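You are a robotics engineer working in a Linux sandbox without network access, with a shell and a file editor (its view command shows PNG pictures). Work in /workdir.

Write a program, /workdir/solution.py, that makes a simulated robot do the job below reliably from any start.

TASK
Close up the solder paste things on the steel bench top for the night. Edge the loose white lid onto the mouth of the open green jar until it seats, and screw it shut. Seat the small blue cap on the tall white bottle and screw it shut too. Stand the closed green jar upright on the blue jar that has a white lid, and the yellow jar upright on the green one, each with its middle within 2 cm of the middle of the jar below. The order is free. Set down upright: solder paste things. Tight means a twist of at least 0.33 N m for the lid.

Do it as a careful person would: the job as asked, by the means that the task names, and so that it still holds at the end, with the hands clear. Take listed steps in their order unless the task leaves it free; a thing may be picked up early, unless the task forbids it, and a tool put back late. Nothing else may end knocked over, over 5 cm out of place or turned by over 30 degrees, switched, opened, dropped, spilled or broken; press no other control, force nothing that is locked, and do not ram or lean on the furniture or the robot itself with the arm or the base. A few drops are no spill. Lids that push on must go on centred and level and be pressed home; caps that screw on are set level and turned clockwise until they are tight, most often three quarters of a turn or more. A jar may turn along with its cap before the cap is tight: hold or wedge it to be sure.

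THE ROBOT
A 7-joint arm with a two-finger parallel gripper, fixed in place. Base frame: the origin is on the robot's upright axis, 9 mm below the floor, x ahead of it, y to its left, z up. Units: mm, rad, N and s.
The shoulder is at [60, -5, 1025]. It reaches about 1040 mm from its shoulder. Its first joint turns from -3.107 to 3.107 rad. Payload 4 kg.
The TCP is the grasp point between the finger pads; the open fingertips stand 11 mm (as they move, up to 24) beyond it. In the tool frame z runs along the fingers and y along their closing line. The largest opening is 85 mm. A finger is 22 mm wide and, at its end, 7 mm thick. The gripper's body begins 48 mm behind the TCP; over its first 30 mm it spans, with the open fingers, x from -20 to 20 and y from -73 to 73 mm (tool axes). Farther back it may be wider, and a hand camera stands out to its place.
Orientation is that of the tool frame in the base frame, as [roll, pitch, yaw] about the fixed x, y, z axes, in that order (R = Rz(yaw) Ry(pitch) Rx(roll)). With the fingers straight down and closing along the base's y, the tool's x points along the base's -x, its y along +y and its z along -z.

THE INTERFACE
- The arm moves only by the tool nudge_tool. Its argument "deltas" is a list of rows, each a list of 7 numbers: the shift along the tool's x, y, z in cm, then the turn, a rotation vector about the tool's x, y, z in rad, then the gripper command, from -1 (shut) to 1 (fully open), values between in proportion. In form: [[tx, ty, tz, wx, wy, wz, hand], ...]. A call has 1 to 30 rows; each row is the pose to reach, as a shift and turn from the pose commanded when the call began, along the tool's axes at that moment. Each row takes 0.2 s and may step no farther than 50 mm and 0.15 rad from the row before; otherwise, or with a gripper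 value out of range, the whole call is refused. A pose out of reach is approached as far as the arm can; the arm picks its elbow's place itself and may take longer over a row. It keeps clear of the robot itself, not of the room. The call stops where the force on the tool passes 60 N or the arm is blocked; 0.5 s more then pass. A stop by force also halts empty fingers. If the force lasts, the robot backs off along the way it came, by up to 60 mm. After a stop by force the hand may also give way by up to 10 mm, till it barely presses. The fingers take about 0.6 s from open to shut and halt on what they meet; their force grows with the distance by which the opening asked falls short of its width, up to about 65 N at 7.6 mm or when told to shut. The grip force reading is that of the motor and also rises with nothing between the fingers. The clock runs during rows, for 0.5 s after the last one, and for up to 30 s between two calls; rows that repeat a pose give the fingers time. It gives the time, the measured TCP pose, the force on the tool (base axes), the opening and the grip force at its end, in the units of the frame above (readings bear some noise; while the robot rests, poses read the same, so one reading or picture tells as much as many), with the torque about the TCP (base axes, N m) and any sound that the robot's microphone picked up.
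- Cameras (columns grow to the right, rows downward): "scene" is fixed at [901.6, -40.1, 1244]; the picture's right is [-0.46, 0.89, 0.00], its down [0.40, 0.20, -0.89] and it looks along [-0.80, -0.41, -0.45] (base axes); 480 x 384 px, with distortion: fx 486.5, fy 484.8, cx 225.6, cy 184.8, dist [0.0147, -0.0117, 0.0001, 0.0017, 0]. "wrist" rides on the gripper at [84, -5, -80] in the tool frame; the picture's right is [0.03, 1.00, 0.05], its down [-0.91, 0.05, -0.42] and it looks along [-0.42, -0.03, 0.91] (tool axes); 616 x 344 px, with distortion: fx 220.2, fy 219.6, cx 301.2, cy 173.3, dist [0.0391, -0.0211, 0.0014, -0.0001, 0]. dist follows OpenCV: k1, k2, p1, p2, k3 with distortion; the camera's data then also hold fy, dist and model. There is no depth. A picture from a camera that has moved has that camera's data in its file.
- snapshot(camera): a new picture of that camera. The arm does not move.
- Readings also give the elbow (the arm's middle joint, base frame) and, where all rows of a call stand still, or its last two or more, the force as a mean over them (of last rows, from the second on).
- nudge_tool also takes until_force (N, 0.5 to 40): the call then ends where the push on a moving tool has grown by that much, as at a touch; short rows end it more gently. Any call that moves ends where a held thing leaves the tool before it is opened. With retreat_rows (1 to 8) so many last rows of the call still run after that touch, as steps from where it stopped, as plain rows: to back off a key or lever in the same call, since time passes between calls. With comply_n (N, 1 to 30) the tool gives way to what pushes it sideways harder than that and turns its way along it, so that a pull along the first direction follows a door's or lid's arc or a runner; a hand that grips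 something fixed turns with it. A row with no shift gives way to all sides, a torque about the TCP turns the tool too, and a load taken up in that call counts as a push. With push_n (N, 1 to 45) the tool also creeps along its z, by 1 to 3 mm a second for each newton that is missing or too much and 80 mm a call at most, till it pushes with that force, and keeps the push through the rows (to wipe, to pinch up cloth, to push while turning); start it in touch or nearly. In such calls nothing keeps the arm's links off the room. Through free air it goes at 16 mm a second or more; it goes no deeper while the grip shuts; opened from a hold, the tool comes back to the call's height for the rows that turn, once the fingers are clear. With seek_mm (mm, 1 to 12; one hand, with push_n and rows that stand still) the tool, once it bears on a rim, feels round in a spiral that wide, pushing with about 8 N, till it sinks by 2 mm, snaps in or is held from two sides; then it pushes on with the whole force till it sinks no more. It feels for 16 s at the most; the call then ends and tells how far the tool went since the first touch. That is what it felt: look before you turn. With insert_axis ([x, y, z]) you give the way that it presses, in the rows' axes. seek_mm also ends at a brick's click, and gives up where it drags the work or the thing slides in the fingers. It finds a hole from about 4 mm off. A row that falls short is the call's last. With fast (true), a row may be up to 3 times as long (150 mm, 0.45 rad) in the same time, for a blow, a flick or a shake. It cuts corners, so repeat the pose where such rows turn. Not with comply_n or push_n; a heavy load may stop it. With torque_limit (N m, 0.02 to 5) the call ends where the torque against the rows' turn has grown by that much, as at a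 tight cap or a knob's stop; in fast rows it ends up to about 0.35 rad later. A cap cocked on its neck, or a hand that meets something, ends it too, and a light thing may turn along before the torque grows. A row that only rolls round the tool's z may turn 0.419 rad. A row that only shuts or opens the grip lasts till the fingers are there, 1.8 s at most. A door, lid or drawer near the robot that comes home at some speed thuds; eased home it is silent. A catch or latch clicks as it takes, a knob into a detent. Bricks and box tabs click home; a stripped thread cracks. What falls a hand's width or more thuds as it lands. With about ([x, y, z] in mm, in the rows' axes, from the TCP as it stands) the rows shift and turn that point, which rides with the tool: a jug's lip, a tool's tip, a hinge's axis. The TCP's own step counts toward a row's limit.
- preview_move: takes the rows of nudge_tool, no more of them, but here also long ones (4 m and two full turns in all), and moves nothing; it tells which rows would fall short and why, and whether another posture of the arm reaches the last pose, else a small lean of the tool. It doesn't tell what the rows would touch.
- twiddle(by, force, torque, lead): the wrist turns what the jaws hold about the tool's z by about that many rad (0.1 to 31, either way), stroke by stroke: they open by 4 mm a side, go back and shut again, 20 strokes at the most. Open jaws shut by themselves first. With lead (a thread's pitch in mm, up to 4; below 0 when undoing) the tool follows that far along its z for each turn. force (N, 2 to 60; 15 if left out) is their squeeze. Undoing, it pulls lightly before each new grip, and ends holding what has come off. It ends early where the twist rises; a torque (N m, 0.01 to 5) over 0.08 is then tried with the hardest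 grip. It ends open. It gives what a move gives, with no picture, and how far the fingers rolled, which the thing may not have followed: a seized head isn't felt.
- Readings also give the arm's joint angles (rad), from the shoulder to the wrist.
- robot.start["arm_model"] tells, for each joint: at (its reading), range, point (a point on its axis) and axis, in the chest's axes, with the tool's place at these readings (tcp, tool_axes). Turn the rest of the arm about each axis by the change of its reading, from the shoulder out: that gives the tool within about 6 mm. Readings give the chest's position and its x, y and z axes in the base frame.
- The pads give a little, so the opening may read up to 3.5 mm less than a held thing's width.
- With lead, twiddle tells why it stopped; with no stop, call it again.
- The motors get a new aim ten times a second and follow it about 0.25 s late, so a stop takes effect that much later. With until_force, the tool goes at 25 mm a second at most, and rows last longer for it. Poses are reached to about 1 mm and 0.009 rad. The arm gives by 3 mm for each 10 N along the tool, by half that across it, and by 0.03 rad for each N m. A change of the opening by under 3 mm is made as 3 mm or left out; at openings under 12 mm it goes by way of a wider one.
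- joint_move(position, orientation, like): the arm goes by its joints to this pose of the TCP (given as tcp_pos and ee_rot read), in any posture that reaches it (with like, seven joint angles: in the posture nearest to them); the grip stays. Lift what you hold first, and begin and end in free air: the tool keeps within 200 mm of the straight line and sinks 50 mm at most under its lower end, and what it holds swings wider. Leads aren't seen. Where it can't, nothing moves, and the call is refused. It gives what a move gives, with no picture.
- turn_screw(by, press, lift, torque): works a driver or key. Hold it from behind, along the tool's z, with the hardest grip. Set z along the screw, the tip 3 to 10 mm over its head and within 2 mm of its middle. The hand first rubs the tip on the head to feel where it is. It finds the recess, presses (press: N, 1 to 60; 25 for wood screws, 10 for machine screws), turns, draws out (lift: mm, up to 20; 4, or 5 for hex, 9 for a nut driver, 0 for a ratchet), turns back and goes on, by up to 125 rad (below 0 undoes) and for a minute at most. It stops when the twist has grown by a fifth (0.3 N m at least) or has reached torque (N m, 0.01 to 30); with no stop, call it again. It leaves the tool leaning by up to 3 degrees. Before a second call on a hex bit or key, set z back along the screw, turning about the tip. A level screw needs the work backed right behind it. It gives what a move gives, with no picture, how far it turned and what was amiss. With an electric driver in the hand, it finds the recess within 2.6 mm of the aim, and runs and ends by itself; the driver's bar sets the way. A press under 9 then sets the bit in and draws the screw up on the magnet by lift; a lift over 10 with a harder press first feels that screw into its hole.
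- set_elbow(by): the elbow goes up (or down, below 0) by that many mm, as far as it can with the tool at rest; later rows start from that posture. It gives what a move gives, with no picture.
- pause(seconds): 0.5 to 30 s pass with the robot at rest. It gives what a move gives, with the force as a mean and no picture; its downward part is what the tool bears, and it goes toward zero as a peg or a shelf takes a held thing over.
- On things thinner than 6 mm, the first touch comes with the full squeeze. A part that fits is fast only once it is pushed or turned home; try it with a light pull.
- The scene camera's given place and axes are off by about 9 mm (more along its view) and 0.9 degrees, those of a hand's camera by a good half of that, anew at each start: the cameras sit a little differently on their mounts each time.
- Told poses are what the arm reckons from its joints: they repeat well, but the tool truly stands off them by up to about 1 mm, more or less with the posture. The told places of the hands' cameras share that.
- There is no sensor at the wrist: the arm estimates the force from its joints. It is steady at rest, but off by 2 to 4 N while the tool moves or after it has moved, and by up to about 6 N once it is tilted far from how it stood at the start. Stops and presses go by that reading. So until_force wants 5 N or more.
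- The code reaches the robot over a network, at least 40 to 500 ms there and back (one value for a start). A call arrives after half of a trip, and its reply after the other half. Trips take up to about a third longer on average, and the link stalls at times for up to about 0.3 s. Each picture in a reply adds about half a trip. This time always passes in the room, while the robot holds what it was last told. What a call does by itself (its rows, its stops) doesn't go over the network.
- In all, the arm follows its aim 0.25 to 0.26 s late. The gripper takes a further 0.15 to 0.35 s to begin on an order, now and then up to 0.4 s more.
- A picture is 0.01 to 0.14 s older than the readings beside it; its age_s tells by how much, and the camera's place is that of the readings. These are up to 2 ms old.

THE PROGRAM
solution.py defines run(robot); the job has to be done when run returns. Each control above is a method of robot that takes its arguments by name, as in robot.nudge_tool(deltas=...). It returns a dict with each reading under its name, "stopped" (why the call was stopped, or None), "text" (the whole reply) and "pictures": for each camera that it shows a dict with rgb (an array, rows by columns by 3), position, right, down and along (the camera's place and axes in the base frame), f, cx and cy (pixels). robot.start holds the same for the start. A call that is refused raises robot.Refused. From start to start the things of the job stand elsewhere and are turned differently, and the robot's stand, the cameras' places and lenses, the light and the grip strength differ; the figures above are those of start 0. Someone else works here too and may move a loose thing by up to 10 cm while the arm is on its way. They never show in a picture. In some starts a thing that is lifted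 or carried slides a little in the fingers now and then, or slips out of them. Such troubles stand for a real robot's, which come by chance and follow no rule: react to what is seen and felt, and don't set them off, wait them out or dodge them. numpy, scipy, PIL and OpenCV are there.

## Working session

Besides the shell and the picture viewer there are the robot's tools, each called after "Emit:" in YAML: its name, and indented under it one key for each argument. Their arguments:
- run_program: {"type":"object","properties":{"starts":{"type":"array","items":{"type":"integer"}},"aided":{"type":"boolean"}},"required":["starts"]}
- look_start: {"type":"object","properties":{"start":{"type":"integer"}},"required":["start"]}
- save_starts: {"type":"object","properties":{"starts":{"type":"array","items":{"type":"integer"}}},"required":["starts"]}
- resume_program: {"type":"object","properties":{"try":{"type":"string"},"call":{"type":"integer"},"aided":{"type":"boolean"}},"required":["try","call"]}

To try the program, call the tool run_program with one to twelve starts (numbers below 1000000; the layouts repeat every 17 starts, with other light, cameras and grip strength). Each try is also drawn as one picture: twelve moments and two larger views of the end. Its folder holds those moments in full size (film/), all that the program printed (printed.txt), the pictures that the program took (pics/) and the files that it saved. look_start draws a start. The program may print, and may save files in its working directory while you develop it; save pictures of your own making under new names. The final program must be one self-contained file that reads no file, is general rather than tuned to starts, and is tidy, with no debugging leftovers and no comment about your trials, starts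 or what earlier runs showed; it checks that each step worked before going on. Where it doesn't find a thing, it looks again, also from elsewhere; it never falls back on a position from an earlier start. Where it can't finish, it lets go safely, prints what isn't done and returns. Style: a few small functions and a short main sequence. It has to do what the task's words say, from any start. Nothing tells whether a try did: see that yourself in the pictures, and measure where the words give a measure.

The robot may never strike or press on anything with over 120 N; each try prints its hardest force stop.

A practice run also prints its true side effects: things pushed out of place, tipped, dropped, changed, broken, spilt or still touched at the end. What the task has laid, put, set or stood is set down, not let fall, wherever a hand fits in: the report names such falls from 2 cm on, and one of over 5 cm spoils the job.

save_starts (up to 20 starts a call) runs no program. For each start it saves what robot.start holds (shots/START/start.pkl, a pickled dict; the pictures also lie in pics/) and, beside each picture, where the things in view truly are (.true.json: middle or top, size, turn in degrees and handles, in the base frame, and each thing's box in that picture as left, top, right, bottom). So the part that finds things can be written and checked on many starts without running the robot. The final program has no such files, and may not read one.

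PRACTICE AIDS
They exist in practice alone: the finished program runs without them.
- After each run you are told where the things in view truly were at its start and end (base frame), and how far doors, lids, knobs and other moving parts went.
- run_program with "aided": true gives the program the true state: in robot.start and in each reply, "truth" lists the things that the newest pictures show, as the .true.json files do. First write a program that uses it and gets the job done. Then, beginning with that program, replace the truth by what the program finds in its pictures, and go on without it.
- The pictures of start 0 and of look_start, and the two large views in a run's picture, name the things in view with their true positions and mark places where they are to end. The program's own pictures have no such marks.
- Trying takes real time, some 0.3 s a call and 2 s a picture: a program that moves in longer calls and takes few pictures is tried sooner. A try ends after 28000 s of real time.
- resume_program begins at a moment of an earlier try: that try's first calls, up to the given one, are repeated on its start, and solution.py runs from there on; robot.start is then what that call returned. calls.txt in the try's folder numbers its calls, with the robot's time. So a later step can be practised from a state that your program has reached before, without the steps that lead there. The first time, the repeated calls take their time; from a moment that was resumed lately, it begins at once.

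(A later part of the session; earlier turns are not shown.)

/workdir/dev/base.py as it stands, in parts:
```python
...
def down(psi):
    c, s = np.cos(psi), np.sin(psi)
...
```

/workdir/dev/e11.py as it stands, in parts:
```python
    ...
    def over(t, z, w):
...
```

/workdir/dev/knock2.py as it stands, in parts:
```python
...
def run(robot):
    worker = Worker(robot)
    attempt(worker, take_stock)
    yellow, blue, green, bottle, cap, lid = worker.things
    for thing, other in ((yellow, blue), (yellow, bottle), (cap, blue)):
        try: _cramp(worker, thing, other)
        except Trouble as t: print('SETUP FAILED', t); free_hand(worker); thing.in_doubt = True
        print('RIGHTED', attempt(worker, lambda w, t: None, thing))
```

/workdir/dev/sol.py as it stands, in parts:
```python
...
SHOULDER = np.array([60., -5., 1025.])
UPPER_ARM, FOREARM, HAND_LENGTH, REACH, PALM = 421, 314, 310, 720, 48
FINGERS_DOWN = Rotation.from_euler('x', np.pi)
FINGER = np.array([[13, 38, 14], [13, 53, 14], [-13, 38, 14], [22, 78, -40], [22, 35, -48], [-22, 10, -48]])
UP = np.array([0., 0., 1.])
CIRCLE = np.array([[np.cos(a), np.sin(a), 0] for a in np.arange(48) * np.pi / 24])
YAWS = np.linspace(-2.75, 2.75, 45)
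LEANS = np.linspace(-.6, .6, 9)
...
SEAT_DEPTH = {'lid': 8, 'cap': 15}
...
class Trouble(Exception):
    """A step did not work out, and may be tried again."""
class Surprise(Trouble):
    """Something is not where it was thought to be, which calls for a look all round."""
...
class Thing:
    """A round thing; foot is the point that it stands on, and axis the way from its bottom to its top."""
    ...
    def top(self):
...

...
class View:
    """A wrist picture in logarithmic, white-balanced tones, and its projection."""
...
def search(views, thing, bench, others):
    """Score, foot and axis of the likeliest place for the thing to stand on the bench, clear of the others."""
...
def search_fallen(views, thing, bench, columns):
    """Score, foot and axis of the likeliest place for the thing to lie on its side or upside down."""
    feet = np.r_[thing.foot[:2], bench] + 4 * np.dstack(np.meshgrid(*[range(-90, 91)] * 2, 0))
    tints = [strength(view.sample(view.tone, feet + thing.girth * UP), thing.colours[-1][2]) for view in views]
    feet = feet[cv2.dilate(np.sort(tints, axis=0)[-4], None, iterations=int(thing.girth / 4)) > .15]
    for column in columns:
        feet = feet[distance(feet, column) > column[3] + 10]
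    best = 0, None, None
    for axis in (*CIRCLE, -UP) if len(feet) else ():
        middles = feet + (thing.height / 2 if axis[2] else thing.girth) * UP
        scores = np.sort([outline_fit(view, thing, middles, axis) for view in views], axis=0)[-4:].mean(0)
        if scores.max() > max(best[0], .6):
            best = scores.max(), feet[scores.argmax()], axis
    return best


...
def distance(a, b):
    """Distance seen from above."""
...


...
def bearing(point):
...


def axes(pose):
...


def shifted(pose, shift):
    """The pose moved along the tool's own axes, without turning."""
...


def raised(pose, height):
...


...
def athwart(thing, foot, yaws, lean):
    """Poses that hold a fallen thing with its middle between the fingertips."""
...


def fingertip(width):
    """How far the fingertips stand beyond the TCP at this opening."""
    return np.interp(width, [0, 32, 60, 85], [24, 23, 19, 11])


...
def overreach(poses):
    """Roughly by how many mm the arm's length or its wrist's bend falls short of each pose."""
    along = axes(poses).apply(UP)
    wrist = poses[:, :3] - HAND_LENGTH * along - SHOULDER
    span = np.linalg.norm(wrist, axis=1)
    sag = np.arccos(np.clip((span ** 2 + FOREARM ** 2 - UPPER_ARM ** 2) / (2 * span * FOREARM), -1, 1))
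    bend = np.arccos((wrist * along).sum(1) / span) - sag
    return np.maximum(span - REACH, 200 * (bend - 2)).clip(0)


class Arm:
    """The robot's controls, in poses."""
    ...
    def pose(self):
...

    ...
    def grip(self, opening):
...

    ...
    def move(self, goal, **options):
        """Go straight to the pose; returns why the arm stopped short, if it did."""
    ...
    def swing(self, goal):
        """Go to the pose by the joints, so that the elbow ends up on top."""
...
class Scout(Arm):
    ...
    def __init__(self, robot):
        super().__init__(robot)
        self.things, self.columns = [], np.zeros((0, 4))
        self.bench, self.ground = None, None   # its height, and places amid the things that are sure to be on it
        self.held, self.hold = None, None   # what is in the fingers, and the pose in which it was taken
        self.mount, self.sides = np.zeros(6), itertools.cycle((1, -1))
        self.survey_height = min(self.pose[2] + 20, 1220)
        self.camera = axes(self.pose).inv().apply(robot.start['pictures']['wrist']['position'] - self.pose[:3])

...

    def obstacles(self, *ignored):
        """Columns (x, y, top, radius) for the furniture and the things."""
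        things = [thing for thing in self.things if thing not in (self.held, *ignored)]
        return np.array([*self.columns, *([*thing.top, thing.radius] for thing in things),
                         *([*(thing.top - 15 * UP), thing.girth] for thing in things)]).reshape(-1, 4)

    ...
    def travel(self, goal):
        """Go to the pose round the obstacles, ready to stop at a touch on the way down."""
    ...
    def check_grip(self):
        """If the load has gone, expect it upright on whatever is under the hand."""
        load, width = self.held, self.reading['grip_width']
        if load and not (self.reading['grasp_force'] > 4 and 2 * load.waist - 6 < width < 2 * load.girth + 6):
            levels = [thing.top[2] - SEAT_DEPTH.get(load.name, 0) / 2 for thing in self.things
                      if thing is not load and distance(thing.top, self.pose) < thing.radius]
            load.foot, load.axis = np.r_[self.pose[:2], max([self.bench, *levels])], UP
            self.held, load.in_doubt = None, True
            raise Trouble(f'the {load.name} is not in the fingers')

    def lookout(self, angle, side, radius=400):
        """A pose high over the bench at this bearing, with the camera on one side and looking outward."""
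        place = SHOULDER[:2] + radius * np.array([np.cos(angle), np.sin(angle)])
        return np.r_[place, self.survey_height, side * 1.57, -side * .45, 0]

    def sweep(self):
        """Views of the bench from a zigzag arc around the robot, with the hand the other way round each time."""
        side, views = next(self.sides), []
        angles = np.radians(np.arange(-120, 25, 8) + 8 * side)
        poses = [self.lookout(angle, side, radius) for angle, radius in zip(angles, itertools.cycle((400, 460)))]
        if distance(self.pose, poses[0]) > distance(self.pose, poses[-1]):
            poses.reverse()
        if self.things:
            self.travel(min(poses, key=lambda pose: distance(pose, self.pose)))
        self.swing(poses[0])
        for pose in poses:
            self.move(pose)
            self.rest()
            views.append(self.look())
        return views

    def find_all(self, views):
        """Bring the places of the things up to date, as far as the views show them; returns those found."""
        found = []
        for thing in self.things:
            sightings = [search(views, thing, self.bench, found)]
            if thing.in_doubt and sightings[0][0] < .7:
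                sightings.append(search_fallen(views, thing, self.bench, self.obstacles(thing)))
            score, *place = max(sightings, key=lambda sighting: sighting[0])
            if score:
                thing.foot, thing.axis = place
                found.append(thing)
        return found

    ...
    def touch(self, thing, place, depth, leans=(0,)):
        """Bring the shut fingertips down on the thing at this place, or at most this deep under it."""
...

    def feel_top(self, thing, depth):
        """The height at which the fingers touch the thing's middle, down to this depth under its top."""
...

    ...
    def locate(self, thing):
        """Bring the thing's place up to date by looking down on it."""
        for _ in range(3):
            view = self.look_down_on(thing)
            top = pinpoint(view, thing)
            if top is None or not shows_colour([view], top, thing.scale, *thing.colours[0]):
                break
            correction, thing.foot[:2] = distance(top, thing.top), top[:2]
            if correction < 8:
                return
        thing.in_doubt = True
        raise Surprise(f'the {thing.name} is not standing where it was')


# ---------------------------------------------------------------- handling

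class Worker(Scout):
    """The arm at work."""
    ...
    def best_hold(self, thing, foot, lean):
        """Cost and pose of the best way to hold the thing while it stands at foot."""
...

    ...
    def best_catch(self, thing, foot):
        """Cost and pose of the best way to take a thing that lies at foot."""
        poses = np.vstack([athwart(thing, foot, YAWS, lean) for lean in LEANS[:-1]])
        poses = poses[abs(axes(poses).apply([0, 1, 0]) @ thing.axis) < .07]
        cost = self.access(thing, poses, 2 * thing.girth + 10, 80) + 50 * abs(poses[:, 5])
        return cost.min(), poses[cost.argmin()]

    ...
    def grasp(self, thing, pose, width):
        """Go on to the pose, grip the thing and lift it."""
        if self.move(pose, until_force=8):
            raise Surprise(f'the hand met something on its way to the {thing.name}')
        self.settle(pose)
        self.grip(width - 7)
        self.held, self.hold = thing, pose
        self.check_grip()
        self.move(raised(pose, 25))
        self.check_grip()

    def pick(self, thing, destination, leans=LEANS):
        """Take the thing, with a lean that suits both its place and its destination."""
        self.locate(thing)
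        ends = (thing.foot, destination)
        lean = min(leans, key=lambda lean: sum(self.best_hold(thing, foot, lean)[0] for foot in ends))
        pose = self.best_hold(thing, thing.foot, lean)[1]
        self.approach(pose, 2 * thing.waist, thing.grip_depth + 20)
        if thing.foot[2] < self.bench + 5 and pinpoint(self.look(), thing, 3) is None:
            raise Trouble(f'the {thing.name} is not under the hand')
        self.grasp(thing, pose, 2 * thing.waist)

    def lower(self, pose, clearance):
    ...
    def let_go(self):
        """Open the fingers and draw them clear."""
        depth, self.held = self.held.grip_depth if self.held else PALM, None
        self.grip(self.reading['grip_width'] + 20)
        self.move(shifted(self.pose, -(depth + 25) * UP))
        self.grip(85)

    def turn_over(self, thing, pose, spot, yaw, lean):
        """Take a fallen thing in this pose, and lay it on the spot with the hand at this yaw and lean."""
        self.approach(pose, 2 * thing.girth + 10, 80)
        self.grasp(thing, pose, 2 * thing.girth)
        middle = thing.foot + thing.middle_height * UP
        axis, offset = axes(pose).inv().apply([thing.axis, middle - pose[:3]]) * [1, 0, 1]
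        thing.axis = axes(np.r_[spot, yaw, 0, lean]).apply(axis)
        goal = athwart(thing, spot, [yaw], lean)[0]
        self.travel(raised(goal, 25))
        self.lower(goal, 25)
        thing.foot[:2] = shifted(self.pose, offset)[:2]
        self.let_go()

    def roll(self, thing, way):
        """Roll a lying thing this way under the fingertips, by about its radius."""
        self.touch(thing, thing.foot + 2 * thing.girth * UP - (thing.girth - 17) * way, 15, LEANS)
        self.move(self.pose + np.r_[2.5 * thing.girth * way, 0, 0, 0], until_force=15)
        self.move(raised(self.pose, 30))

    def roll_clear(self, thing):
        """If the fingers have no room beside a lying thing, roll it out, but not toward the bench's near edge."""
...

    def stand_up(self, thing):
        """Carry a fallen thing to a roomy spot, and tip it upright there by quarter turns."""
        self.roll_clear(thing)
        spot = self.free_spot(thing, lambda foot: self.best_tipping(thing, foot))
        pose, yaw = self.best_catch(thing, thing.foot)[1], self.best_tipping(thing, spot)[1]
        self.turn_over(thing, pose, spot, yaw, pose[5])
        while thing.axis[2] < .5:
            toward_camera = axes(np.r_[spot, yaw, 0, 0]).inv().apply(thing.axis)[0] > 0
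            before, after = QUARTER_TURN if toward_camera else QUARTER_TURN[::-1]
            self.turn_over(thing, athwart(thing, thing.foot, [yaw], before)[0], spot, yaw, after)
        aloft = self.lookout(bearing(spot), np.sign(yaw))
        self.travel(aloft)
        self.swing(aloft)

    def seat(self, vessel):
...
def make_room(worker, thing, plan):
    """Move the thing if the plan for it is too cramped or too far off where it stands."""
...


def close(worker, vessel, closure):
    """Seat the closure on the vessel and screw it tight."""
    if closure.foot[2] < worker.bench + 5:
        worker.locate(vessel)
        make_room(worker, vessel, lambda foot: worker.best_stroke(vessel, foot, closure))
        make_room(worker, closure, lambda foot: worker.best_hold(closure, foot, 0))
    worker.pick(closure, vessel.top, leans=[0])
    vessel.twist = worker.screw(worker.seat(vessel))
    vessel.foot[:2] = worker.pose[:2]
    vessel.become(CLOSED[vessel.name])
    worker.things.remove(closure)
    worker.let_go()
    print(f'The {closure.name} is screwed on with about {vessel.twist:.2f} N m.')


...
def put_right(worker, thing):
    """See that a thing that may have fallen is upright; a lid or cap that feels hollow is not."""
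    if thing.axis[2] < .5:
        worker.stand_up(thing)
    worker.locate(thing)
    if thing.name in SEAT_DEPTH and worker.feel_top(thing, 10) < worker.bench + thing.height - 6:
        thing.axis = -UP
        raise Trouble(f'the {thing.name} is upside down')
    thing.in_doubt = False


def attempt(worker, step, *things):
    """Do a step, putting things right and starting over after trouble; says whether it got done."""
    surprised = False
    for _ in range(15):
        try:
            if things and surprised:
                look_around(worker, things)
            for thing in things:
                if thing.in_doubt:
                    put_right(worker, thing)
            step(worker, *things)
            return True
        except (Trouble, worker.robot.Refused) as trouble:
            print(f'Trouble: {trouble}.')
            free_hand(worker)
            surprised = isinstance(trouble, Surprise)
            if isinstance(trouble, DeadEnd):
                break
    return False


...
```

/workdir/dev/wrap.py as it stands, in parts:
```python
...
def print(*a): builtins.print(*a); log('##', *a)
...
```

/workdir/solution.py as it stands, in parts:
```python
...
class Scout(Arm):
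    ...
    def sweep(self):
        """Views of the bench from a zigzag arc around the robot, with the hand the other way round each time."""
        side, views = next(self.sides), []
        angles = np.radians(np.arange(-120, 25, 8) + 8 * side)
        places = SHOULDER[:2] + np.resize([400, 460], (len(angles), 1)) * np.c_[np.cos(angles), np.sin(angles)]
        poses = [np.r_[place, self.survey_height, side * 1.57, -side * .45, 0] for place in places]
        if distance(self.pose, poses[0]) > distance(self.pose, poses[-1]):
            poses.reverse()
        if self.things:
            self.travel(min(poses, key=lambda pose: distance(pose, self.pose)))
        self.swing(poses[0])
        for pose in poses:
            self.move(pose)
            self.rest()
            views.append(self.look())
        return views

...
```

```bash
cd /workdir && python - <<'E'
import pickle,glob,numpy as np
s=pickle.load(open(glob.glob('shots/0/start.pkl')[0],'rb'))
m=s['arm_model']; print(np.round(m['range'],2).tolist())
q=abs(np.array(m['range'])[3]).max(); print(np.sqrt(421**2+314**2+2*421*314*np.cos(q)))
import sys; sys.path.insert(0,'dev')
from sol import *
p=np.array([[143.7,-387.1,896.4,-.25,0,-.646]])
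print(np.linalg.norm(p[:,:3]-HAND_LENGTH*axes(p).apply(UP)-SHOULDER))
E
cat > dev/t_up.py <<'E'
import pickle,sys,numpy as np
sys.path.insert(0,'/workdir/dev')
from sol import *
np.set_printoptions(suppress=True,precision=1)
class R: start=None
for run in sys.argv[1:]:
    D=pickle.load(open(f'/workdir/runs/{run}/pics.pkl','rb'))
    if not isinstance(D,dict) or D.get('bench') is None: print(run,'old'); continue
    sw=[p for p in D['pics'] if 'sweep' in p['tag']]
    for k in range(0,min(len(sw),19*4),19):
        views=[];T={}
        for p in sw[k:k+19]:
            a=Arm(R);a.reading=p['reading'];views.append(View(p,a.pose,D['mount']))
            for t in p.get('truth') or []:
                if t['name'] in('lid','solder paste jar'): T[tuple(t['centre'])]=t
        for name in ('yellow jar','open jar','green jar','cap','lid'):
            th=Thing(name,D['bench']); s,f,_=search(views,th,D['bench'],[])
            if not s: continue
            th.foot=f
            s2,f2,ax=search_fallen(views,th,D['bench'],D['columns'])
            tt=min(T.values(),key=lambda t:np.linalg.norm(t['centre']-(f+th.height/2*UP))) if T else {'tilt':'?'}
            print(run,k//19,name,'tilt',tt['tilt'],'up %.2f'%s,'fallen %.2f'%s2,'' if not s2 else 'd %.0f %s'%(distance(f,f2),'inv' if ax[2] else 'lying'),flush=True)
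E
(timeout 560 python dev/t_up.py 027_start3 023_start4 024_start103 > /tmp/u1.txt 2>&1 &  timeout 560 python dev/t_up.py 023_start9 026_start115 019_start22 019_start38 > /tmp/u2.txt 2>&1; wait); cat /tmp/u1.txt /tmp/u2.txt | sort -k3,4 | cut -c1-80
```

```text
[[-3.05, 3.05], [-2.2, 2.2], [-3.05, 3.05], [0.03, 2.53], [-3.05, 3.05], [-2.04, 2.04], [-3.05, 3.05]]
243.43918617976914
246.01015268413732
019_start22 0 cap tilt 0 up 0.92 fallen 0.97 d 0 inv
019_start38 0 cap tilt 0 up 0.92 fallen 0.95 d 0 inv
023_start4 0 cap tilt 0 up 0.92 fallen 0.92 d 0 inv
023_start4 1 cap tilt 0 up 0.93 fallen 0.92 d 0 inv
023_start4 2 cap tilt 90 up 0.65 fallen 0.91 d 0 lying
023_start9 0 cap tilt 0 up 0.94 fallen 0.96 d 0 inv
023_start9 1 cap tilt 0 up 0.93 fallen 0.94 d 0 inv
024_start103 0 cap tilt ? up 0.91 fallen 0.97 d 0 inv
026_start115 0 cap tilt 0 up 0.92 fallen 0.93 d 0 inv
026_start115 1 cap tilt 180 up 0.91 fallen 0.92 d 0 inv
027_start3 0 cap tilt 0 up 0.94 fallen 0.96 d 0 inv
027_start3 1 cap tilt 90 up 0.66 fallen 0.75 d 0 lying
027_start3 2 cap tilt 90 up 0.77 fallen 0.88 d 0 lying
027_start3 3 cap tilt 90 up 0.68 fallen 0.77 d 4 lying
019_start22 0 lid tilt 0 up 0.88 fallen 0.79 d 4 inv
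019_start38 0 lid tilt 0 up 0.95 fallen 0.85 d 0 inv
023_start4 0 lid tilt 0 up 0.94 fallen 0.90 d 0 inv
023_start4 1 lid tilt 0 up 0.96 fallen 0.96 d 0 inv
023_start4 2 lid tilt 0 up 0.94 fallen 0.91 d 0 inv
023_start9 0 lid tilt 0 up 0.82 fallen 0.84 d 0 inv
023_start9 1 lid tilt 0 up 0.95 fallen 0.91 d 0 inv
026_start115 0 lid tilt 0 up 0.83 fallen 0.85 d 0 inv
026_start115 1 lid tilt 0 up 0.96 fallen 0.95 d 0 inv
027_start3 0 lid tilt 0 up 0.85 fallen 0.84 d 0 inv
027_start3 1 lid tilt 0 up 0.98 fallen 0.95 d 4 inv
027_start3 2 lid tilt 0 up 0.84 fallen 0.85 d 0 inv
027_start3 3 lid tilt 0 up 0.98 fallen 0.95 d 4 inv
019_start22 0 open jar tilt 0 up 0.93 fallen 0.61 d 6 lying
019_start38 0 open jar tilt 0 up 0.79 fallen 0.68 d 13 lying
023_start4 0 open jar tilt 0 up 0.79 fallen 0.66 d 6 lying
023_start4 1 open jar tilt 0 up 0.83 fallen 0.72 d 9 lying
023_start4 2 open jar tilt 0 up 0.78 fallen 0.68 d 4 lying
023_start9 0 open jar tilt 0 up 0.93 fallen 0.65 d 4 lying
023_start9 1 open jar tilt 0 up 0.90 fallen 0.72 d 6 lying
024_start103 0 open jar tilt ? up 0.93 fallen 0.67 d 12 lying
026_start115 0 open jar tilt 0 up 0.87 fallen 0.73 d 6 lying
026_start115 1 open jar tilt 0 up 0.89 fallen 0.67 d 6 lying
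027_start3 0 open jar tilt 0 up 0.82 fallen 0.68 d 4 lying
027_start3 1 open jar tilt 0 up 0.87 fallen 0.73 d 8 lying
027_start3 2 open jar tilt 0 up 0.81 fallen 0.68 d 4 lying
027_start3 3 open jar tilt 0 up 0.88 fallen 0.72 d 8 lying
019_start22 0 yellow jar tilt 0 up 0.96 fallen 0.84 d 4 lying
019_start38 0 yellow jar tilt 0 up 0.94 fallen 0.85 d 4 lying
019_start38 1 yellow jar tilt 0 up 0.94 fallen 0.84 d 6 lying
023_start4 0 yellow jar tilt 0 up 0.92 fallen 0.82 d 0 lying
023_start4 2 yellow jar tilt 0 up 0.91 fallen 0.65 d 4 inv
023_start9 0 yellow jar tilt 0 up 0.91 fallen 0.83 d 4 lying
024_start103 0 yellow jar tilt ? up 0.94 fallen 0.80 d 6 inv
026_start115 0 yellow jar tilt 0 up 0.95 fallen 0.81 d 4 lying
026_start115 1 yellow jar tilt 0 up 0.94 fallen 0.81 d 4 lying
027_start3 0 yellow jar tilt 0 up 0.97 fallen 0.84 d 0 inv
027_start3 1 yellow jar tilt 90 up 0.60 fallen 0.82 d 9 lying
027_start3 3 yellow jar tilt 90 up 0.61 fallen 0.83 d 14 lying
```

```bash
cd /workdir && python - <<'E'
s=open('dev/sol.py').read()
def rep(a,b):
    global s
    assert s.count(a)==1,(s.count(a),a)
    s=s.replace(a,b)
rep("UPPER_ARM, FOREARM, HAND_LENGTH, REACH, PALM = 421, 314, 310, 720, 48\n",
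    "UPPER_ARM, FOREARM, HAND_LENGTH, PALM = 421, 314, 310, 48\nFOLDED, STRETCHED = 275, 720   # how near to the shoulder the wrist may come, and how far from it\n")
rep("    return np.maximum(span - REACH, 200 * (bend - 2)).clip(0)","    return np.max([span - STRETCHED, FOLDED - span, 200 * (bend - 2)], axis=0).clip(0)")
rep('''    """Score, foot and axis of the likeliest place for the thing to lie on its side or upside down."""''',
    '''    """Score, foot and axis of the likeliest place for the thing to lie on its side, or a jar upside down."""''')
rep('''    best = 0, None, None
    for axis in (*CIRCLE, -UP) if len(feet) else ():
''','''    best, ways = (0, None, None), CIRCLE if thing.name in SEAT_DEPTH else (*CIRCLE, -UP)
    for axis in ways if len(feet) else ():
''')
rep("sightings[0][0] < .7:","sightings[0][0] < .85:")
# posture
rep('''        aloft = self.lookout(bearing(spot), np.sign(yaw))
        self.travel(aloft)
        self.swing(aloft)
''','')
rep('''    def lookout(self, angle, side, radius=400):
        """A pose high over the bench at this bearing, with the camera on one side and looking outward."""
        place = SHOULDER[:2] + radius * np.array([np.cos(angle), np.sin(angle)])
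        return np.r_[place, self.survey_height, side * 1.57, -side * .45, 0]

''','')
rep('''        poses = [self.lookout(angle, side, radius) for angle, radius in zip(angles, itertools.cycle((400, 460)))]
''','''        places = SHOULDER[:2] + np.resize([400, 460], (len(angles), 1)) * np.c_[np.cos(angles), np.sin(angles)]
        poses = [np.r_[place, self.survey_height, side * 1.57, -side * .45, 0] for place in places]
''')
rep('''        """Open the fingers and draw them clear."""''','''        """Open the fingers, draw them clear, and bring the elbow back on top."""''')
rep('''        self.move(shifted(self.pose, -(depth + 25) * UP))
        self.grip(85)
''','''        self.move(shifted(self.pose, -(depth + 25) * UP))
        self.grip(85)
        self.reading = self.robot.set_elbow(by=400)
''')
# second view
rep('''    def pick(self, thing, destination, leans=LEANS):
        """Take the thing, with a lean that suits both its place and its destination."""
''','''    def line_up(self, thing, destination, leans=LEANS):
        """Bring the fingers over the thing, with a lean that also suits its destination; returns the hold."""
''')
rep('''            raise Trouble(f'the {thing.name} is not under the hand')
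        self.grasp(thing, pose, 2 * thing.waist)
''','''            thing.in_doubt = True
            raise Surprise(f'the {thing.name} is not standing under the hand')
        return pose

    def pick(self, thing, destination, leans=LEANS):
        self.grasp(thing, self.line_up(thing, destination, leans), 2 * thing.waist)
''')
rep('''        worker.stand_up(thing)
    worker.locate(thing)
''','''        worker.stand_up(thing)
    worker.line_up(thing, thing.foot)
''')
a=s.index("    def roll(self, thing, way):"); b=s.index("    def stand_up(self, thing):")
s=s[:a]+'''    def shove(self, thing, start, way):
        """Put the shut fingertips at start, and draw them this way."""
        self.touch(thing, start, 10, LEANS)
        self.move(self.pose + np.r_[80 * way, 0, 0, 0], until_force=15)
        self.move(raised(self.pose, 40))

    def dislodge(self, thing):
        """If the fingers have no room beside it, roll a lying jar out under them, or push a cap out endways."""
        if thing.name in SEAT_DEPTH:
            line, height, behind, gain = thing.axis * (1 - UP), thing.girth, 32, 70
        else:
            line, height, behind, gain = np.cross(thing.axis, UP), 2 * thing.girth, 17, 38
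        cramp = self.best_catch(thing, thing.foot)[0]
        for way in sorted((line, -line), key=lambda way: self.best_catch(thing, thing.foot + gain * way)[0]):
            goal = thing.foot + gain * way
            in_line = self.ground[abs(bearing(self.ground) - bearing(goal)) < .2]
            on_bench = any(distance(in_line, SHOULDER) < distance(goal, SHOULDER))
            if on_bench and cramp > max(900, 1.3 * self.best_catch(thing, goal)[0]):
                self.shove(thing, thing.foot + height * UP - behind * way, way)
                raise Surprise(f'the {thing.name} had to be moved clear')

'''+s[b:]
rep("        self.roll_clear(thing)\n","        self.dislodge(thing)\n")
open('dev/sol.py','w').write(s)
k=open('dev/knock2.py').read()
k=k.replace("((yellow, blue), (yellow, bottle), (cap, blue))","((yellow, blue), (cap, bottle if worker.bench > 830 else blue))")
open('dev/knock2.py','w').write(k)
E
awk 'length>120' dev/sol.py; sed 's/for _ in range(15):/for _ in range(6):/' dev/sol.py | cat - dev/knock2.py dev/wrap.py > solution.py; python -c "import ast;ast.parse(open('solution.py').read())"
```

```text
(no output)
```

Emit:
run_program:
  starts: [3,9]
  aided: true

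```text
start 3: the program ran to its end; ended at 1432 s after 636 calls; force stops 0; side effects: none; picture: runs/028_start3/film.png
truly, at the start (base frame, mm): solder paste jar middle [549.0, -444.0, 854.0], turned -145.0 degrees; alcohol bottle middle [234.0, -374.0, 921.0], turned 39.0 degrees; solder paste jar middle [559.0, -156.0, 854.0], turned -161.0 degrees; solder paste jar middle [646.0, -58.0, 854.0], turned 61.0 degrees; lid middle [355.0, -315.0, 828.0], turned 0.0 degrees; lid middle [559.0, -156.0, 887.0], turned -161.0 degrees; lid middle [470.0, -378.0, 825.0], turned 25.0 degrees; viscometer spindle middle [607.0, -574.0, 1071.0], turned to 0.0 degrees (shut 0.0, open 360.0); viscometer power switch middle [537.0, -509.0, 864.0], turned to 0.0 degrees (shut 0.0, open 90.0); lid middle [646.0, -58.0, 887.0], turned 61.0 degrees; viscometer head middle [643.0, -611.0, 1169.0], slid to 0.0 (shut 0.0, open 58.0); paste mixer start button middle [729.0, -238.0, 871.0], slid to -0.0 (shut 0.0, open 4.0)
truly, at the end (base frame, mm): solder paste jar middle [549.0, -444.0, 854.0], turned -145.0 degrees; alcohol bottle middle [234.0, -374.0, 921.0], turned 39.0 degrees; solder paste jar middle [565.0, -165.0, 854.0], turned -153.0 degrees; solder paste jar middle [444.0, -230.0, 854.0], turned -131.0 degrees; lid middle [560.0, -284.0, 828.0], turned 0.0 degrees; lid middle [565.0, -165.0, 887.0], turned -153.0 degrees; lid middle [444.0, -230.0, 887.0], turned -131.0 degrees; lid middle [470.0, -378.0, 825.0], turned 25.0 degrees; paste mixer start button middle [729.0, -238.0, 871.0], slid to -0.0 (shut 0.0, open 4.0); viscometer power switch middle [537.0, -509.0, 864.0], turned to 0.0 degrees (shut 0.0, open 90.0); spatulas drawer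 middle [496.0, -301.0, 645.0], slid to 0.0 (shut 0.0, open 374.0); paste mixer time dial middle [795.0, -158.0, 864.0], turned to 0.0 degrees (shut 0.0, open 180.0); paste spatula middle [405.0, -230.0, 625.0], turned -123.0 degrees; paste mixer power switch middle [865.0, -83.0, 864.0], turned to 0.0 degrees (shut 0.0, open 90.0); paste mixer lid middle [904.0, -260.0, 1032.0], turned to -0.0 degrees (shut 0.0, open 85.0); viscometer head middle [643.0, -611.0, 1169.0], slid to 0.0 (shut 0.0, open 58.0)
truly, parts that move: viscometer spindle turns from 0 (shut) to 360 (open) degrees: 0 at the start, 0 to 0 on the way, 0 at the end; viscometer power switch turns from 0 (shut) to 90 (open) degrees: 0 at the start, 0 to 0 on the way, 0 at the end; viscometer head slides from 0 (shut) to 58 (open) mm: 0 at the start, 0 to 0 on the way, 0 at the end; paste mixer start button slides from 0 (shut) to 4 (open) mm: -0 at the start, -0 to -0 on the way, -0 at the end; paste mixer time dial turns from 0 (shut) to 180 (open) degrees: 0 at the start, 0 to 0 on the way, 0 at the end; paste mixer lid turns from 0 (shut) to 85 (open) degrees: -0 at the start, -0 to -0 on the way, -0 at the end; spatulas drawer slides from 0 (shut) to 374 (open) mm: 0 at the start, 0 to 0 on the way, 0 at the end; paste mixer power switch turns from 0 (shut) to 90 (open) degrees: 0 at the start, 0 to 0 on the way, 0 at the end
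CRAMP yellow jar blue jar 372 [ 502. -258.  817.]
SETUP FAILED the hand met something on its way to the yellow jar
Trouble: the hand met something on its way to the yellow jar.
RIGHTED True
CRAMP cap blue jar 677 [ 558. -274.  817.]
Trouble: the cap is not standing where it was.
Trouble: the cap had to be moved clear.
Trouble: the cap had to be moved clear.
Trouble: the cap had to be moved clear.
Trouble: the cap is upside down.
RIGHTED True

start 9: the program ran to its end; ended at 1466 s after 923 calls; force stops 0; side effects: the hand isn't clear of bench bottle; picture: runs/028_start9/film.png
truly, at the start (base frame, mm): solder paste jar middle [357.0, -497.0, 881.0], turned -1.0 degrees; alcohol bottle middle [-2.0, -459.0, 950.0], turned 172.0 degrees; solder paste jar middle [426.0, -368.0, 881.0], turned -177.0 degrees; solder paste jar middle [556.0, -374.0, 881.0], turned -6.0 degrees; lid middle [426.0, -368.0, 915.0], turned -177.0 degrees; lid middle [556.0, -374.0, 915.0], turned -6.0 degrees; lid middle [162.0, -375.0, 855.0], turned 19.0 degrees; paste mixer start button middle [441.0, -571.0, 898.0], slid to -0.0 (shut 0.0, open 4.0); paste mixer time dial middle [546.0, -552.0, 892.0], turned to 0.0 degrees (shut 0.0, open 180.0); lid middle [217.0, -513.0, 851.0], turned 48.0 degrees
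truly, at the end (base frame, mm): solder paste jar middle [357.0, -497.0, 881.0], turned -1.0 degrees; alcohol bottle middle [-1.0, -459.0, 950.0], turned 171.0 degrees; solder paste jar middle [426.0, -368.0, 881.0], turned -177.0 degrees; solder paste jar middle [368.0, -416.0, 881.0], turned 49.0 degrees; lid middle [67.0, -444.0, 855.0], turned -150.0 degrees; lid middle [217.0, -513.0, 851.0], turned 48.0 degrees; viscometer power switch middle [110.0, -651.0, 892.0], turned to 0.0 degrees (shut 0.0, open 90.0); lid middle [368.0, -416.0, 915.0], turned 49.0 degrees; viscometer spindle middle [120.0, -750.0, 1104.0], turned to 0.0 degrees (shut 0.0, open 360.0); lid middle [426.0, -368.0, 915.0], turned -177.0 degrees; spatulas drawer middle [218.0, -462.0, 667.0], slid to 0.0 (shut 0.0, open 384.0); paste spatula middle [194.0, -340.0, 645.0], turned -170.0 degrees; paste mixer start button middle [441.0, -571.0, 898.0], slid to -0.0 (shut 0.0, open 4.0); viscometer head middle [123.0, -801.0, 1205.0], slid to 0.0 (shut 0.0, open 59.0)
truly, parts that move: paste mixer start button slides from 0 (shut) to 4 (open) mm: -0 at the start, -0 to -0 on the way, -0 at the end; paste mixer time dial turns from 0 (shut) to 180 (open) degrees: 0 at the start, 0 to 0 on the way, 0 at the end; paste mixer lid turns from 0 (shut) to 85 (open) degrees: -0 at the start, -0 to -0 on the way, -0 at the end; paste mixer power switch turns from 0 (shut) to 90 (open) degrees: 0 at the start, 0 to 0 on the way, 0 at the end; viscometer spindle turns from 0 (shut) to 360 (open) degrees: 0 at the start, 0 to 0 on the way, 0 at the end; viscometer power switch turns from 0 (shut) to 90 (open) degrees: 0 at the start, 0 to 0 on the way, 0 at the end; viscometer head slides from 0 (shut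) to 59 (open) mm: 0 at the start, 0 to 0 on the way, 0 at the end; spatulas drawer slides from 0 (shut) to 384 (open) mm: 0 at the start, 0 to 0 on the way, 0 at the end
CRAMP yellow jar blue jar 441 [ 317. -412.  843.]
Trouble: the yellow jar is not standing where it was.
Trouble: the yellow jar had to be moved clear.
Trouble: there is nothing under the yellow jar.
RIGHTED True
CRAMP cap bottle 1118 [ 126. -426.  843.]
Trouble: the cap is not standing where it was.
Trouble: the cap had to be moved clear.
Trouble: the cap had to be moved clear.
Trouble: the hand met something on its way.
Trouble: the hand met something on its way.
Trouble: the hand met something on its way.
RIGHTED False
```

```bash
cd /workdir && cp dev/sol_v5.py solution.py; for r in 3 9; do echo == $r; grep -n "##\|FALLEN\|TRUE\|shove>.*stopped\|shove>move" runs/028_start$r/log.txt | sed 's/put_right>stand_up>//; s/ rel .*//; s/Tz.*ez//; s/stopped in row/STOP/' | cut -c1-125; done; grep -B7 "nothing under" runs/028_start9/log.txt | sed 's/put_right>stand_up>//' | cut -c1-170;  grep -B3 "SETUP FAILED" runs/028_start3/log.txt | cut -c1-170
```

```text
== 3
77:## CRAMP yellow jar blue jar 372 [ 502. -258.  817.]
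83:## SETUP FAILED the hand met something on its way to the yellow jar
99:## Trouble: the hand met something on its way to the yellow jar.
105:   TRUE 25 te jar [ 437. -239.  850.] tilt 91
106:   TRUE 27 lid [ 430. -272.  849.] tilt 91
107:   FALLEN yellow jar 0.7893209289838438 [ 435.55 -241.26  817.21] [-0.26 -0.97  0.  ]
150:   TRUE 44 te jar [ 447. -235.  854.] tilt 0
151:   TRUE 44 lid [ 447. -235.  887.] tilt 0
157:## RIGHTED True
189:## CRAMP cap blue jar 677 [ 558. -274.  817.]
215:   TRUE 48 te jar [ 444. -230.  854.] tilt 0
216:   TRUE 48 lid [ 444. -230.  887.] tilt 0
217:   TRUE 48 lid [ 557. -212.  837.] tilt 90
219:## Trouble: the cap is not standing where it was.
231:   FALLEN cap 0.7820933390316755 [ 556.55 -214.24  817.21] [ 0.99 -0.13  0.  ]
241:t791 dislodge>shove>move 3 603.2 -222.7 853.7 | 1.38 0.002 0.007 F -4.0 -2.0 2.8  1309 
242:t792 dislodge>shove>move 2 602.8 -220.3 892.4 | 1.37 0.001 0.010 F -1.9 1.6 -1.3  1323 
243:## Trouble: the cap had to be moved clear.
249:   TRUE 68 te jar [ 566. -161.  854.] tilt 0
250:   TRUE 68 lid [ 566. -161.  887.] tilt 0
251:   TRUE 69 lid [ 624. -208.  838.] tilt 90
257:   FALLEN cap 0.9108967877015853 [ 624.55 -206.24  817.21] [-0.87 -0.5   0.  ]
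268:t941 dislodge>shove>move 3 586.0 -232.4 858.9 | -2.75 -0.006 0.007 F 6.5 -1.1 8.9  1316 
269:t942 dislodge>shove>move 2 583.2 -230.0 892.9 | -2.75 0.004 0.005 F -0.9 0.4 0.2  1331 
270:## Trouble: the cap had to be moved clear.
276:   TRUE 87 te jar [ 565. -165.  854.] tilt 0
277:   TRUE 88 lid [ 565. -165.  887.] tilt 0
278:   TRUE 90 lid [ 586. -227.  828.] tilt 180
283:   FALLEN cap 0.667241677507611 [ 584.55 -230.24  817.21] [-0.97  0.26  0.  ]
293:t1091 dislodge>shove>touch>move 2 555.9 -235.4 857.4 | -0.98 0.003 0.597 F -0.3 2.0 -0.3  1223 STOP 2: the force on the t
294:t1095 dislodge>shove>move 3 621.3 -254.0 858.4 | -0.98 0.003 0.598 F -1.7 1.6 1.7  1100  out of reach, approached as far 
295:t1096 dislodge>shove>move 2 621.4 -253.8 863.8 | -0.98 0.001 0.599 F 1.1 1.2 -2.6  1099  out of reach, approached as far 
296:## Trouble: the cap had to be moved clear.
302:   TRUE 108 lid [ 654. -227.  828.] tilt 180
328:## Trouble: the cap is upside down.
397:   TRUE 127 lid [ 559. -284.  828.] tilt 0
411:## RIGHTED True
== 9
77:## CRAMP yellow jar blue jar 441 [ 317. -412.  843.]
103:   TRUE 25 te jar [ 363. -395.  878.] tilt 90
104:   TRUE 25 lid [ 350. -364.  878.] tilt 90
106:## Trouble: the yellow jar is not standing where it was.
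113:   FALLEN yellow jar 0.8486246706124927 [ 364.27 -391.71  842.52] [-0.38  0.92  0.  ]
127:t359 dislodge>shove>touch>move 2 380.2 -385.2 931.4 | -0.38 0.002 -0.000 F 1.2 -0.2 1.9  1361 STOP 2: the force on the to
128:t363 dislodge>shove>move 3 306.3 -416.1 931.5 | -0.37 0.004 -0.007 F 0.7 -0.6 2.6  1369 
129:t364 dislodge>shove>move 2 306.1 -415.8 971.4 | -0.38 0.002 -0.002 F 0.1 0.4 -0.6  1379 
130:## Trouble: the yellow jar had to be moved clear.
136:   TRUE 45 te jar [ 318. -414.  878.] tilt 90
137:   TRUE 47 lid [ 305. -383.  878.] tilt 90
138:   FALLEN yellow jar 0.710883977531639 [ 316.27 -411.71  842.52] [-0.38  0.92  0.  ]
164:## Trouble: there is nothing under the yellow jar.
186:   TRUE 64 te jar [ 344. -404.  891.] tilt 36
187:   TRUE 64 lid [ 327. -395.  918.] tilt 36
196:   TRUE 65 te jar [ 368. -416.  881.] tilt 0
197:   TRUE 69 lid [ 368. -416.  915.] tilt 0
211:## RIGHTED True
245:## CRAMP cap bottle 1118 [ 126. -426.  843.]
273:   TRUE 88 lid [  76. -433.  864.] tilt 90
275:## Trouble: the cap is not standing where it was.
285:   FALLEN cap 0.8016891751789136 [  78.56 -433.85  842.52] [ 0.13 -0.99  0.  ]
295:t848 dislodge>shove>move 3 95.4 -479.7 876.8 | 1.59 -0.001 0.448 F 1.8 -0.4 0.8  1357 
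296:t849 dislodge>shove>move 2 95.5 -479.7 917.2 | 1.60 -0.003 0.447 F 2.3 0.1 -0.1  1372 
297:## Trouble: the cap had to be moved clear.
303:   TRUE 109 lid [  78. -505.  864.] tilt 88
308:   FALLEN cap 0.6392829406764955 [  78.56 -505.85  842.52] [0.26 0.97 0.  ]
319:t964 dislodge>shove>move 3 98.5 -463.6 878.9 | 1.11 -0.003 0.302 F 2.8 -2.0 5.0  1358 
320:t965 dislodge>shove>move 2 97.0 -462.4 917.5 | 1.11 -0.002 0.302 F 0.5 0.9 -1.0  1370 
321:## Trouble: the cap had to be moved clear.
327:   TRUE 127 lid [  67. -444.  855.] tilt 180
348:## Trouble: the hand met something on its way.
358:   FALLEN cap 0 None None
382:## Trouble: the hand met something on its way.
392:   FALLEN cap 0 None None
416:## Trouble: the hand met something on its way.
421:## RIGHTED False
t478 turn_over>grasp>grip 1 314.4 -407.8 883.2 | -0.12 0.000 -0.604 F 0.8 0.5 1.2 Tz -0.02 w 68.0 g 21.7 q7 -1.36 ez 1400 
t480 turn_over>grasp>move 1 314.6 -407.4 909.4 | -0.13 -0.001 -0.602 F 0.7 -0.3 -5.2 Tz -0.07 w 68.0 g 22.2 q7 -1.82 ez 1421 
t484 turn_over>travel>move 9 264.5 -403.4 909.1 | -0.97 -0.006 -0.598 F 0.5 -0.5 -4.2 Tz 0.0 w 67.2 g 18.0 q7 -3.06 ez 891  out of reach, approached as far as the arm can
t485 turn_over>lower>settle>move 1 264.4 -403.6 909.4 | -0.97 -0.005 -0.598 F 0.6 -0.5 -4.2 Tz -0.02 w 67.2 g 18.3 q7 -3.06 ez 892 
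t485 turn_over>lower>settle>move 1 264.4 -403.7 909.4 | -0.97 -0.005 -0.598 F 0.6 -0.5 -4.3 Tz 0.01 w 67.2 g 18.2 q7 -3.06 ez 892 
t486 turn_over>lower>settle>move 1 264.4 -403.6 909.4 | -0.97 -0.005 -0.598 F 0.5 -0.6 -4.3 Tz -0.01 w 67.2 g 18.2 q7 -3.06 ez 892 
t487 turn_over>lower>move 3 264.2 -402.2 907.4 | -0.97 -0.005 -0.597 F 0.1 0.4 -5.2 Tz 0.05 w 67.2 g 18.4 q7 -3.06 ez 890  out of reach, approached as far as the arm can:
## Trouble: there is nothing under the yellow jar.
t278 _cramp>turn_over>approach>travel>move 11 451.6 -245.5 956.2 | 1.88 0.002 -0.007 F 0.7 0.2 0.4 Tz 0.15 w 85.1 g 0.1 q7 2.00 ez 1404 
t280 _cramp>turn_over>approach>travel>move 1 451.4 -245.4 940.3 | 1.87 -0.002 0.002 F -1.0 0.2 0.5 Tz 0.12 w 85.1 g 0.0 q7 2.00 ez 1401 
t284 _cramp>turn_over>grasp>move 3 450.6 -244.7 874.8 | 1.88 0.007 -0.002 F -2.0 2.9 2.7 Tz 0.17 w 85.1 g 1.3 q7 2.02 ez 1382 stopped in row 3: the force on the tool chan
## SETUP FAILED the hand met something on its way to the yellow jar
```

```bash
cd /workdir && python - <<'E'
s=open('dev/sol.py').read()
def rep(a,b):
    global s
    assert s.count(a)==1,(s.count(a),a)
    s=s.replace(a,b)
rep('''    """Roughly by how many mm the arm's length or its wrist's bend falls short of each pose."""''',
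    '''    """Roughly by how many mm each pose is out of reach, bends the wrist too far, or would flip it over."""''')
rep('''    return np.max([span - STRETCHED, FOLDED - span, 200 * (bend - 2)], axis=0).clip(0)''',
'''    slope = np.arcsin(wrist[:, 2] / span) - sag
    outward = (wrist * along)[:, :2].sum(1) / np.hypot(wrist[:, 0], wrist[:, 1])
    droop = outward * np.sin(slope) - along[:, 2] * np.cos(slope)
    return np.max([span - STRETCHED, FOLDED - span, 200 * (bend - 2), 100 * (.15 - droop)], axis=0).clip(0)''')
a=s.index("    def shove(self, thing, start, way):"); b=s.index("    def stand_up(self, thing):")
s=s[:a]+'''    def roll_clear(self, jar):
        """If the fingers have no room beside a lying jar, roll it out, but not toward the bench's near edge."""
        cramp, across = self.best_catch(jar, jar.foot)[0], np.cross(jar.axis, UP)
        for way in (across, -across):
            goal = jar.foot + 40 * way
            in_line = self.ground[abs(bearing(self.ground) - bearing(goal)) < .2]
            safe = any(distance(in_line, SHOULDER) < distance(goal, SHOULDER))
            if safe and cramp > max(900, 1.3 * self.best_catch(jar, goal)[0]):
                self.touch(jar, jar.foot + 2 * jar.girth * UP - 17 * way, 10, LEANS)
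                self.move(self.pose + np.r_[80 * way, 0, 0, 0], until_force=15)
                self.move(raised(self.pose, 40))
                raise Surprise(f'the {jar.name} had to be rolled clear')

'''+s[b:]
rep("        self.dislodge(thing)\n","        if thing.name not in SEAT_DEPTH:\n            self.roll_clear(thing)\n")
rep("        self.turn_over(thing, pose, spot, yaw, pose[5])\n","        self.turn_over(thing, pose, spot, yaw - endways(thing, pose) * np.copysign(np.pi / 2, yaw), pose[5])\n")
rep('''        """Cost and pose of the best way to take a thing that lies at foot."""
        poses = np.vstack([athwart(thing, foot, YAWS, lean) for lean in LEANS[:-1]])
        poses = poses[abs(axes(poses).apply([0, 1, 0]) @ thing.axis) < .07]
''','''        """Cost and pose of the best way to take a thing that lies at foot: by its sides, or a cap by its ends."""
        poses = np.vstack([athwart(thing, foot, YAWS, lean) for lean in LEANS[:-1]])
        skew = abs(axes(poses).apply([0, 1, 0]) @ thing.axis)
        poses = poses[(skew < .07) | (skew > .997) & (thing.name in SEAT_DEPTH)]
''')
rep('''def fingertip(width):''','''def endways(thing, pose):
    """Whether the fingers in this pose close on the thing's ends."""
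    return abs(axes(pose).apply([0, 1, 0]) @ thing.axis) > .7


def fingertip(width):''')
rep('''        self.grasp(thing, pose, 2 * thing.girth)
        middle = thing.foot + thing.middle_height * UP
        axis, offset = axes(pose).inv().apply([thing.axis, middle - pose[:3]]) * [1, 0, 1]
''','''        self.grasp(thing, pose, thing.height if endways(thing, pose) else 2 * thing.girth)
        middle = thing.foot + thing.middle_height * UP
        axis, offset = axes(pose).inv().apply([thing.axis, middle - pose[:3]])
''')
rep('''        self.held, self.hold = None, None   # what is in the fingers, and the pose in which it was taken
''','''        self.held, self.hold, self.span = None, None, 0   # the load, the pose in which it was taken, and its width
''')
rep("2 * load.waist - 6 < width < 2 * load.girth + 6","self.span - 6 < width < 2 * load.girth + 6")
rep("        self.held, self.hold = thing, pose\n","        self.held, self.hold, self.span = thing, pose, min(width, 2 * thing.waist)\n")
rep('''    def obstacles(self, *ignored):''','''    def on_bench(self, thing):
        return thing.foot[2] < self.bench + 5

    def obstacles(self, *ignored):''')
rep("        if thing.foot[2] < self.bench + 5 and pinpoint","        if self.on_bench(thing) and pinpoint")
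rep("    if closure.foot[2] < worker.bench + 5:","    if worker.on_bench(closure):")
rep('''    if thing.name in SEAT_DEPTH and worker.feel_top(thing, 10) < worker.bench + thing.height - 6:
        thing.axis = -UP
        raise Trouble(f'the {thing.name} is upside down')
''','''    if thing.name in SEAT_DEPTH and worker.on_bench(thing):
        make_room(worker, thing, lambda foot: worker.best_hold(thing, foot, 0))
        if worker.feel_top(thing, 10) < thing.top[2] - 6:
            thing.axis = -UP
            raise Trouble(f'the {thing.name} is upside down')
''')
rep('''            self.turn_over(thing, athwart(thing, thing.foot, [yaw], before)[0], spot, yaw, after)
''','''            self.turn_over(thing, athwart(thing, thing.foot, [yaw], before)[0], spot, yaw, after)
''')
open('dev/sol.py','w').write(s)
E
awk 'length>120' dev/sol.py
# how would the new limits have rated poses that earlier tries really used?
python - <<'E'
import sys,re,glob,numpy as np
sys.path.insert(0,'/workdir/dev')
import sol, sol_v5
for f in sorted(glob.glob('/workdir/runs/02[2468]_*/log.txt')):
    P=[];L=[]
    for l in open(f):
        m=re.match(r't\d+ (\S+) \d+ (\S+) (\S+) (\S+) \| (\S+) (\S+) (\S+) F.* q7 (\S+) ez (\S+)',l)
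        if m: P.append([float(x) for x in m.groups()[1:]]);L.append(m[1])
    P=np.array(P); d=sol.overreach(P[:,:6])-sol_v5.overreach(P[:,:6])
    i=d.argmax(); print(f.split('/')[-2],'n',(d>0).sum(),'min elbow',P[:,7].min(),'max|q7-yaw| %.1f'%abs(P[:,6]-P[:,3]).max(), *(('%.0f'%d[i],L[i][-40:],P[i].round(2).tolist()) if d[i]>0 else ()))
E
```

```text
022_start17 n 0 min elbow 1231.0 max|q7-yaw| 0.8
022_start22 n 0 min elbow 1256.0 max|q7-yaw| 0.9
022_start37 n 0 min elbow 1257.0 max|q7-yaw| 0.5
022_start38 n 0 min elbow 1174.0 max|q7-yaw| 1.0
022_start42 n 0 min elbow 1165.0 max|q7-yaw| 0.6
022_start48 n 0 min elbow 1246.0 max|q7-yaw| 0.4
024_start101 n 12 min elbow 1246.0 max|q7-yaw| 1.6 15 close>make_room>set_down>let_go>grip [506.8, -316.7, 850.1, -2.75, 0.0, 0.6, -1.14, 1348.0]
024_start102 n 0 min elbow 1218.0 max|q7-yaw| 0.9
024_start103 n 0 min elbow 1211.0 max|q7-yaw| 1.0
024_start104 n 0 min elbow 1225.0 max|q7-yaw| 0.8
024_start105 n 0 min elbow 1199.0 max|q7-yaw| 0.7
024_start106 n 0 min elbow 1166.0 max|q7-yaw| 1.1
024_start107 n 0 min elbow 1250.0 max|q7-yaw| 0.9
024_start108 n 0 min elbow 1245.0 max|q7-yaw| 1.1
024_start109 n 0 min elbow 1256.0 max|q7-yaw| 0.7
024_start110 n 0 min elbow 1190.0 max|q7-yaw| 1.0
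024_start111 n 0 min elbow 1237.0 max|q7-yaw| 0.6
024_start112 n 0 min elbow 1217.0 max|q7-yaw| 0.8
026_start115 n 0 min elbow 1139.0 max|q7-yaw| 1.0
026_start124 n 0 min elbow 1250.0 max|q7-yaw| 0.9
028_start3 n 9 min elbow 1091.0 max|q7-yaw| 3.0 46 _cramp>turn_over>lower>move [366.5, -353.2, 844.7, -0.64, 0.0, -1.01, -1.6, 1173.0]
028_start9 n 9 min elbow 890.0 max|q7-yaw| 2.1 26 put_right>stand_up>turn_over>grasp>grip [314.4, -407.8, 883.2, -0.12, 0.0, -0.6, -1.36, 1400.0]
```

```bash
cd /workdir && sed 's/for _ in range(15):/for _ in range(7):/' dev/sol.py | cat - dev/knock2.py dev/wrap.py > solution.py; python -c "import ast;ast.parse(open('solution.py').read())"
```

```text
(no output)
```

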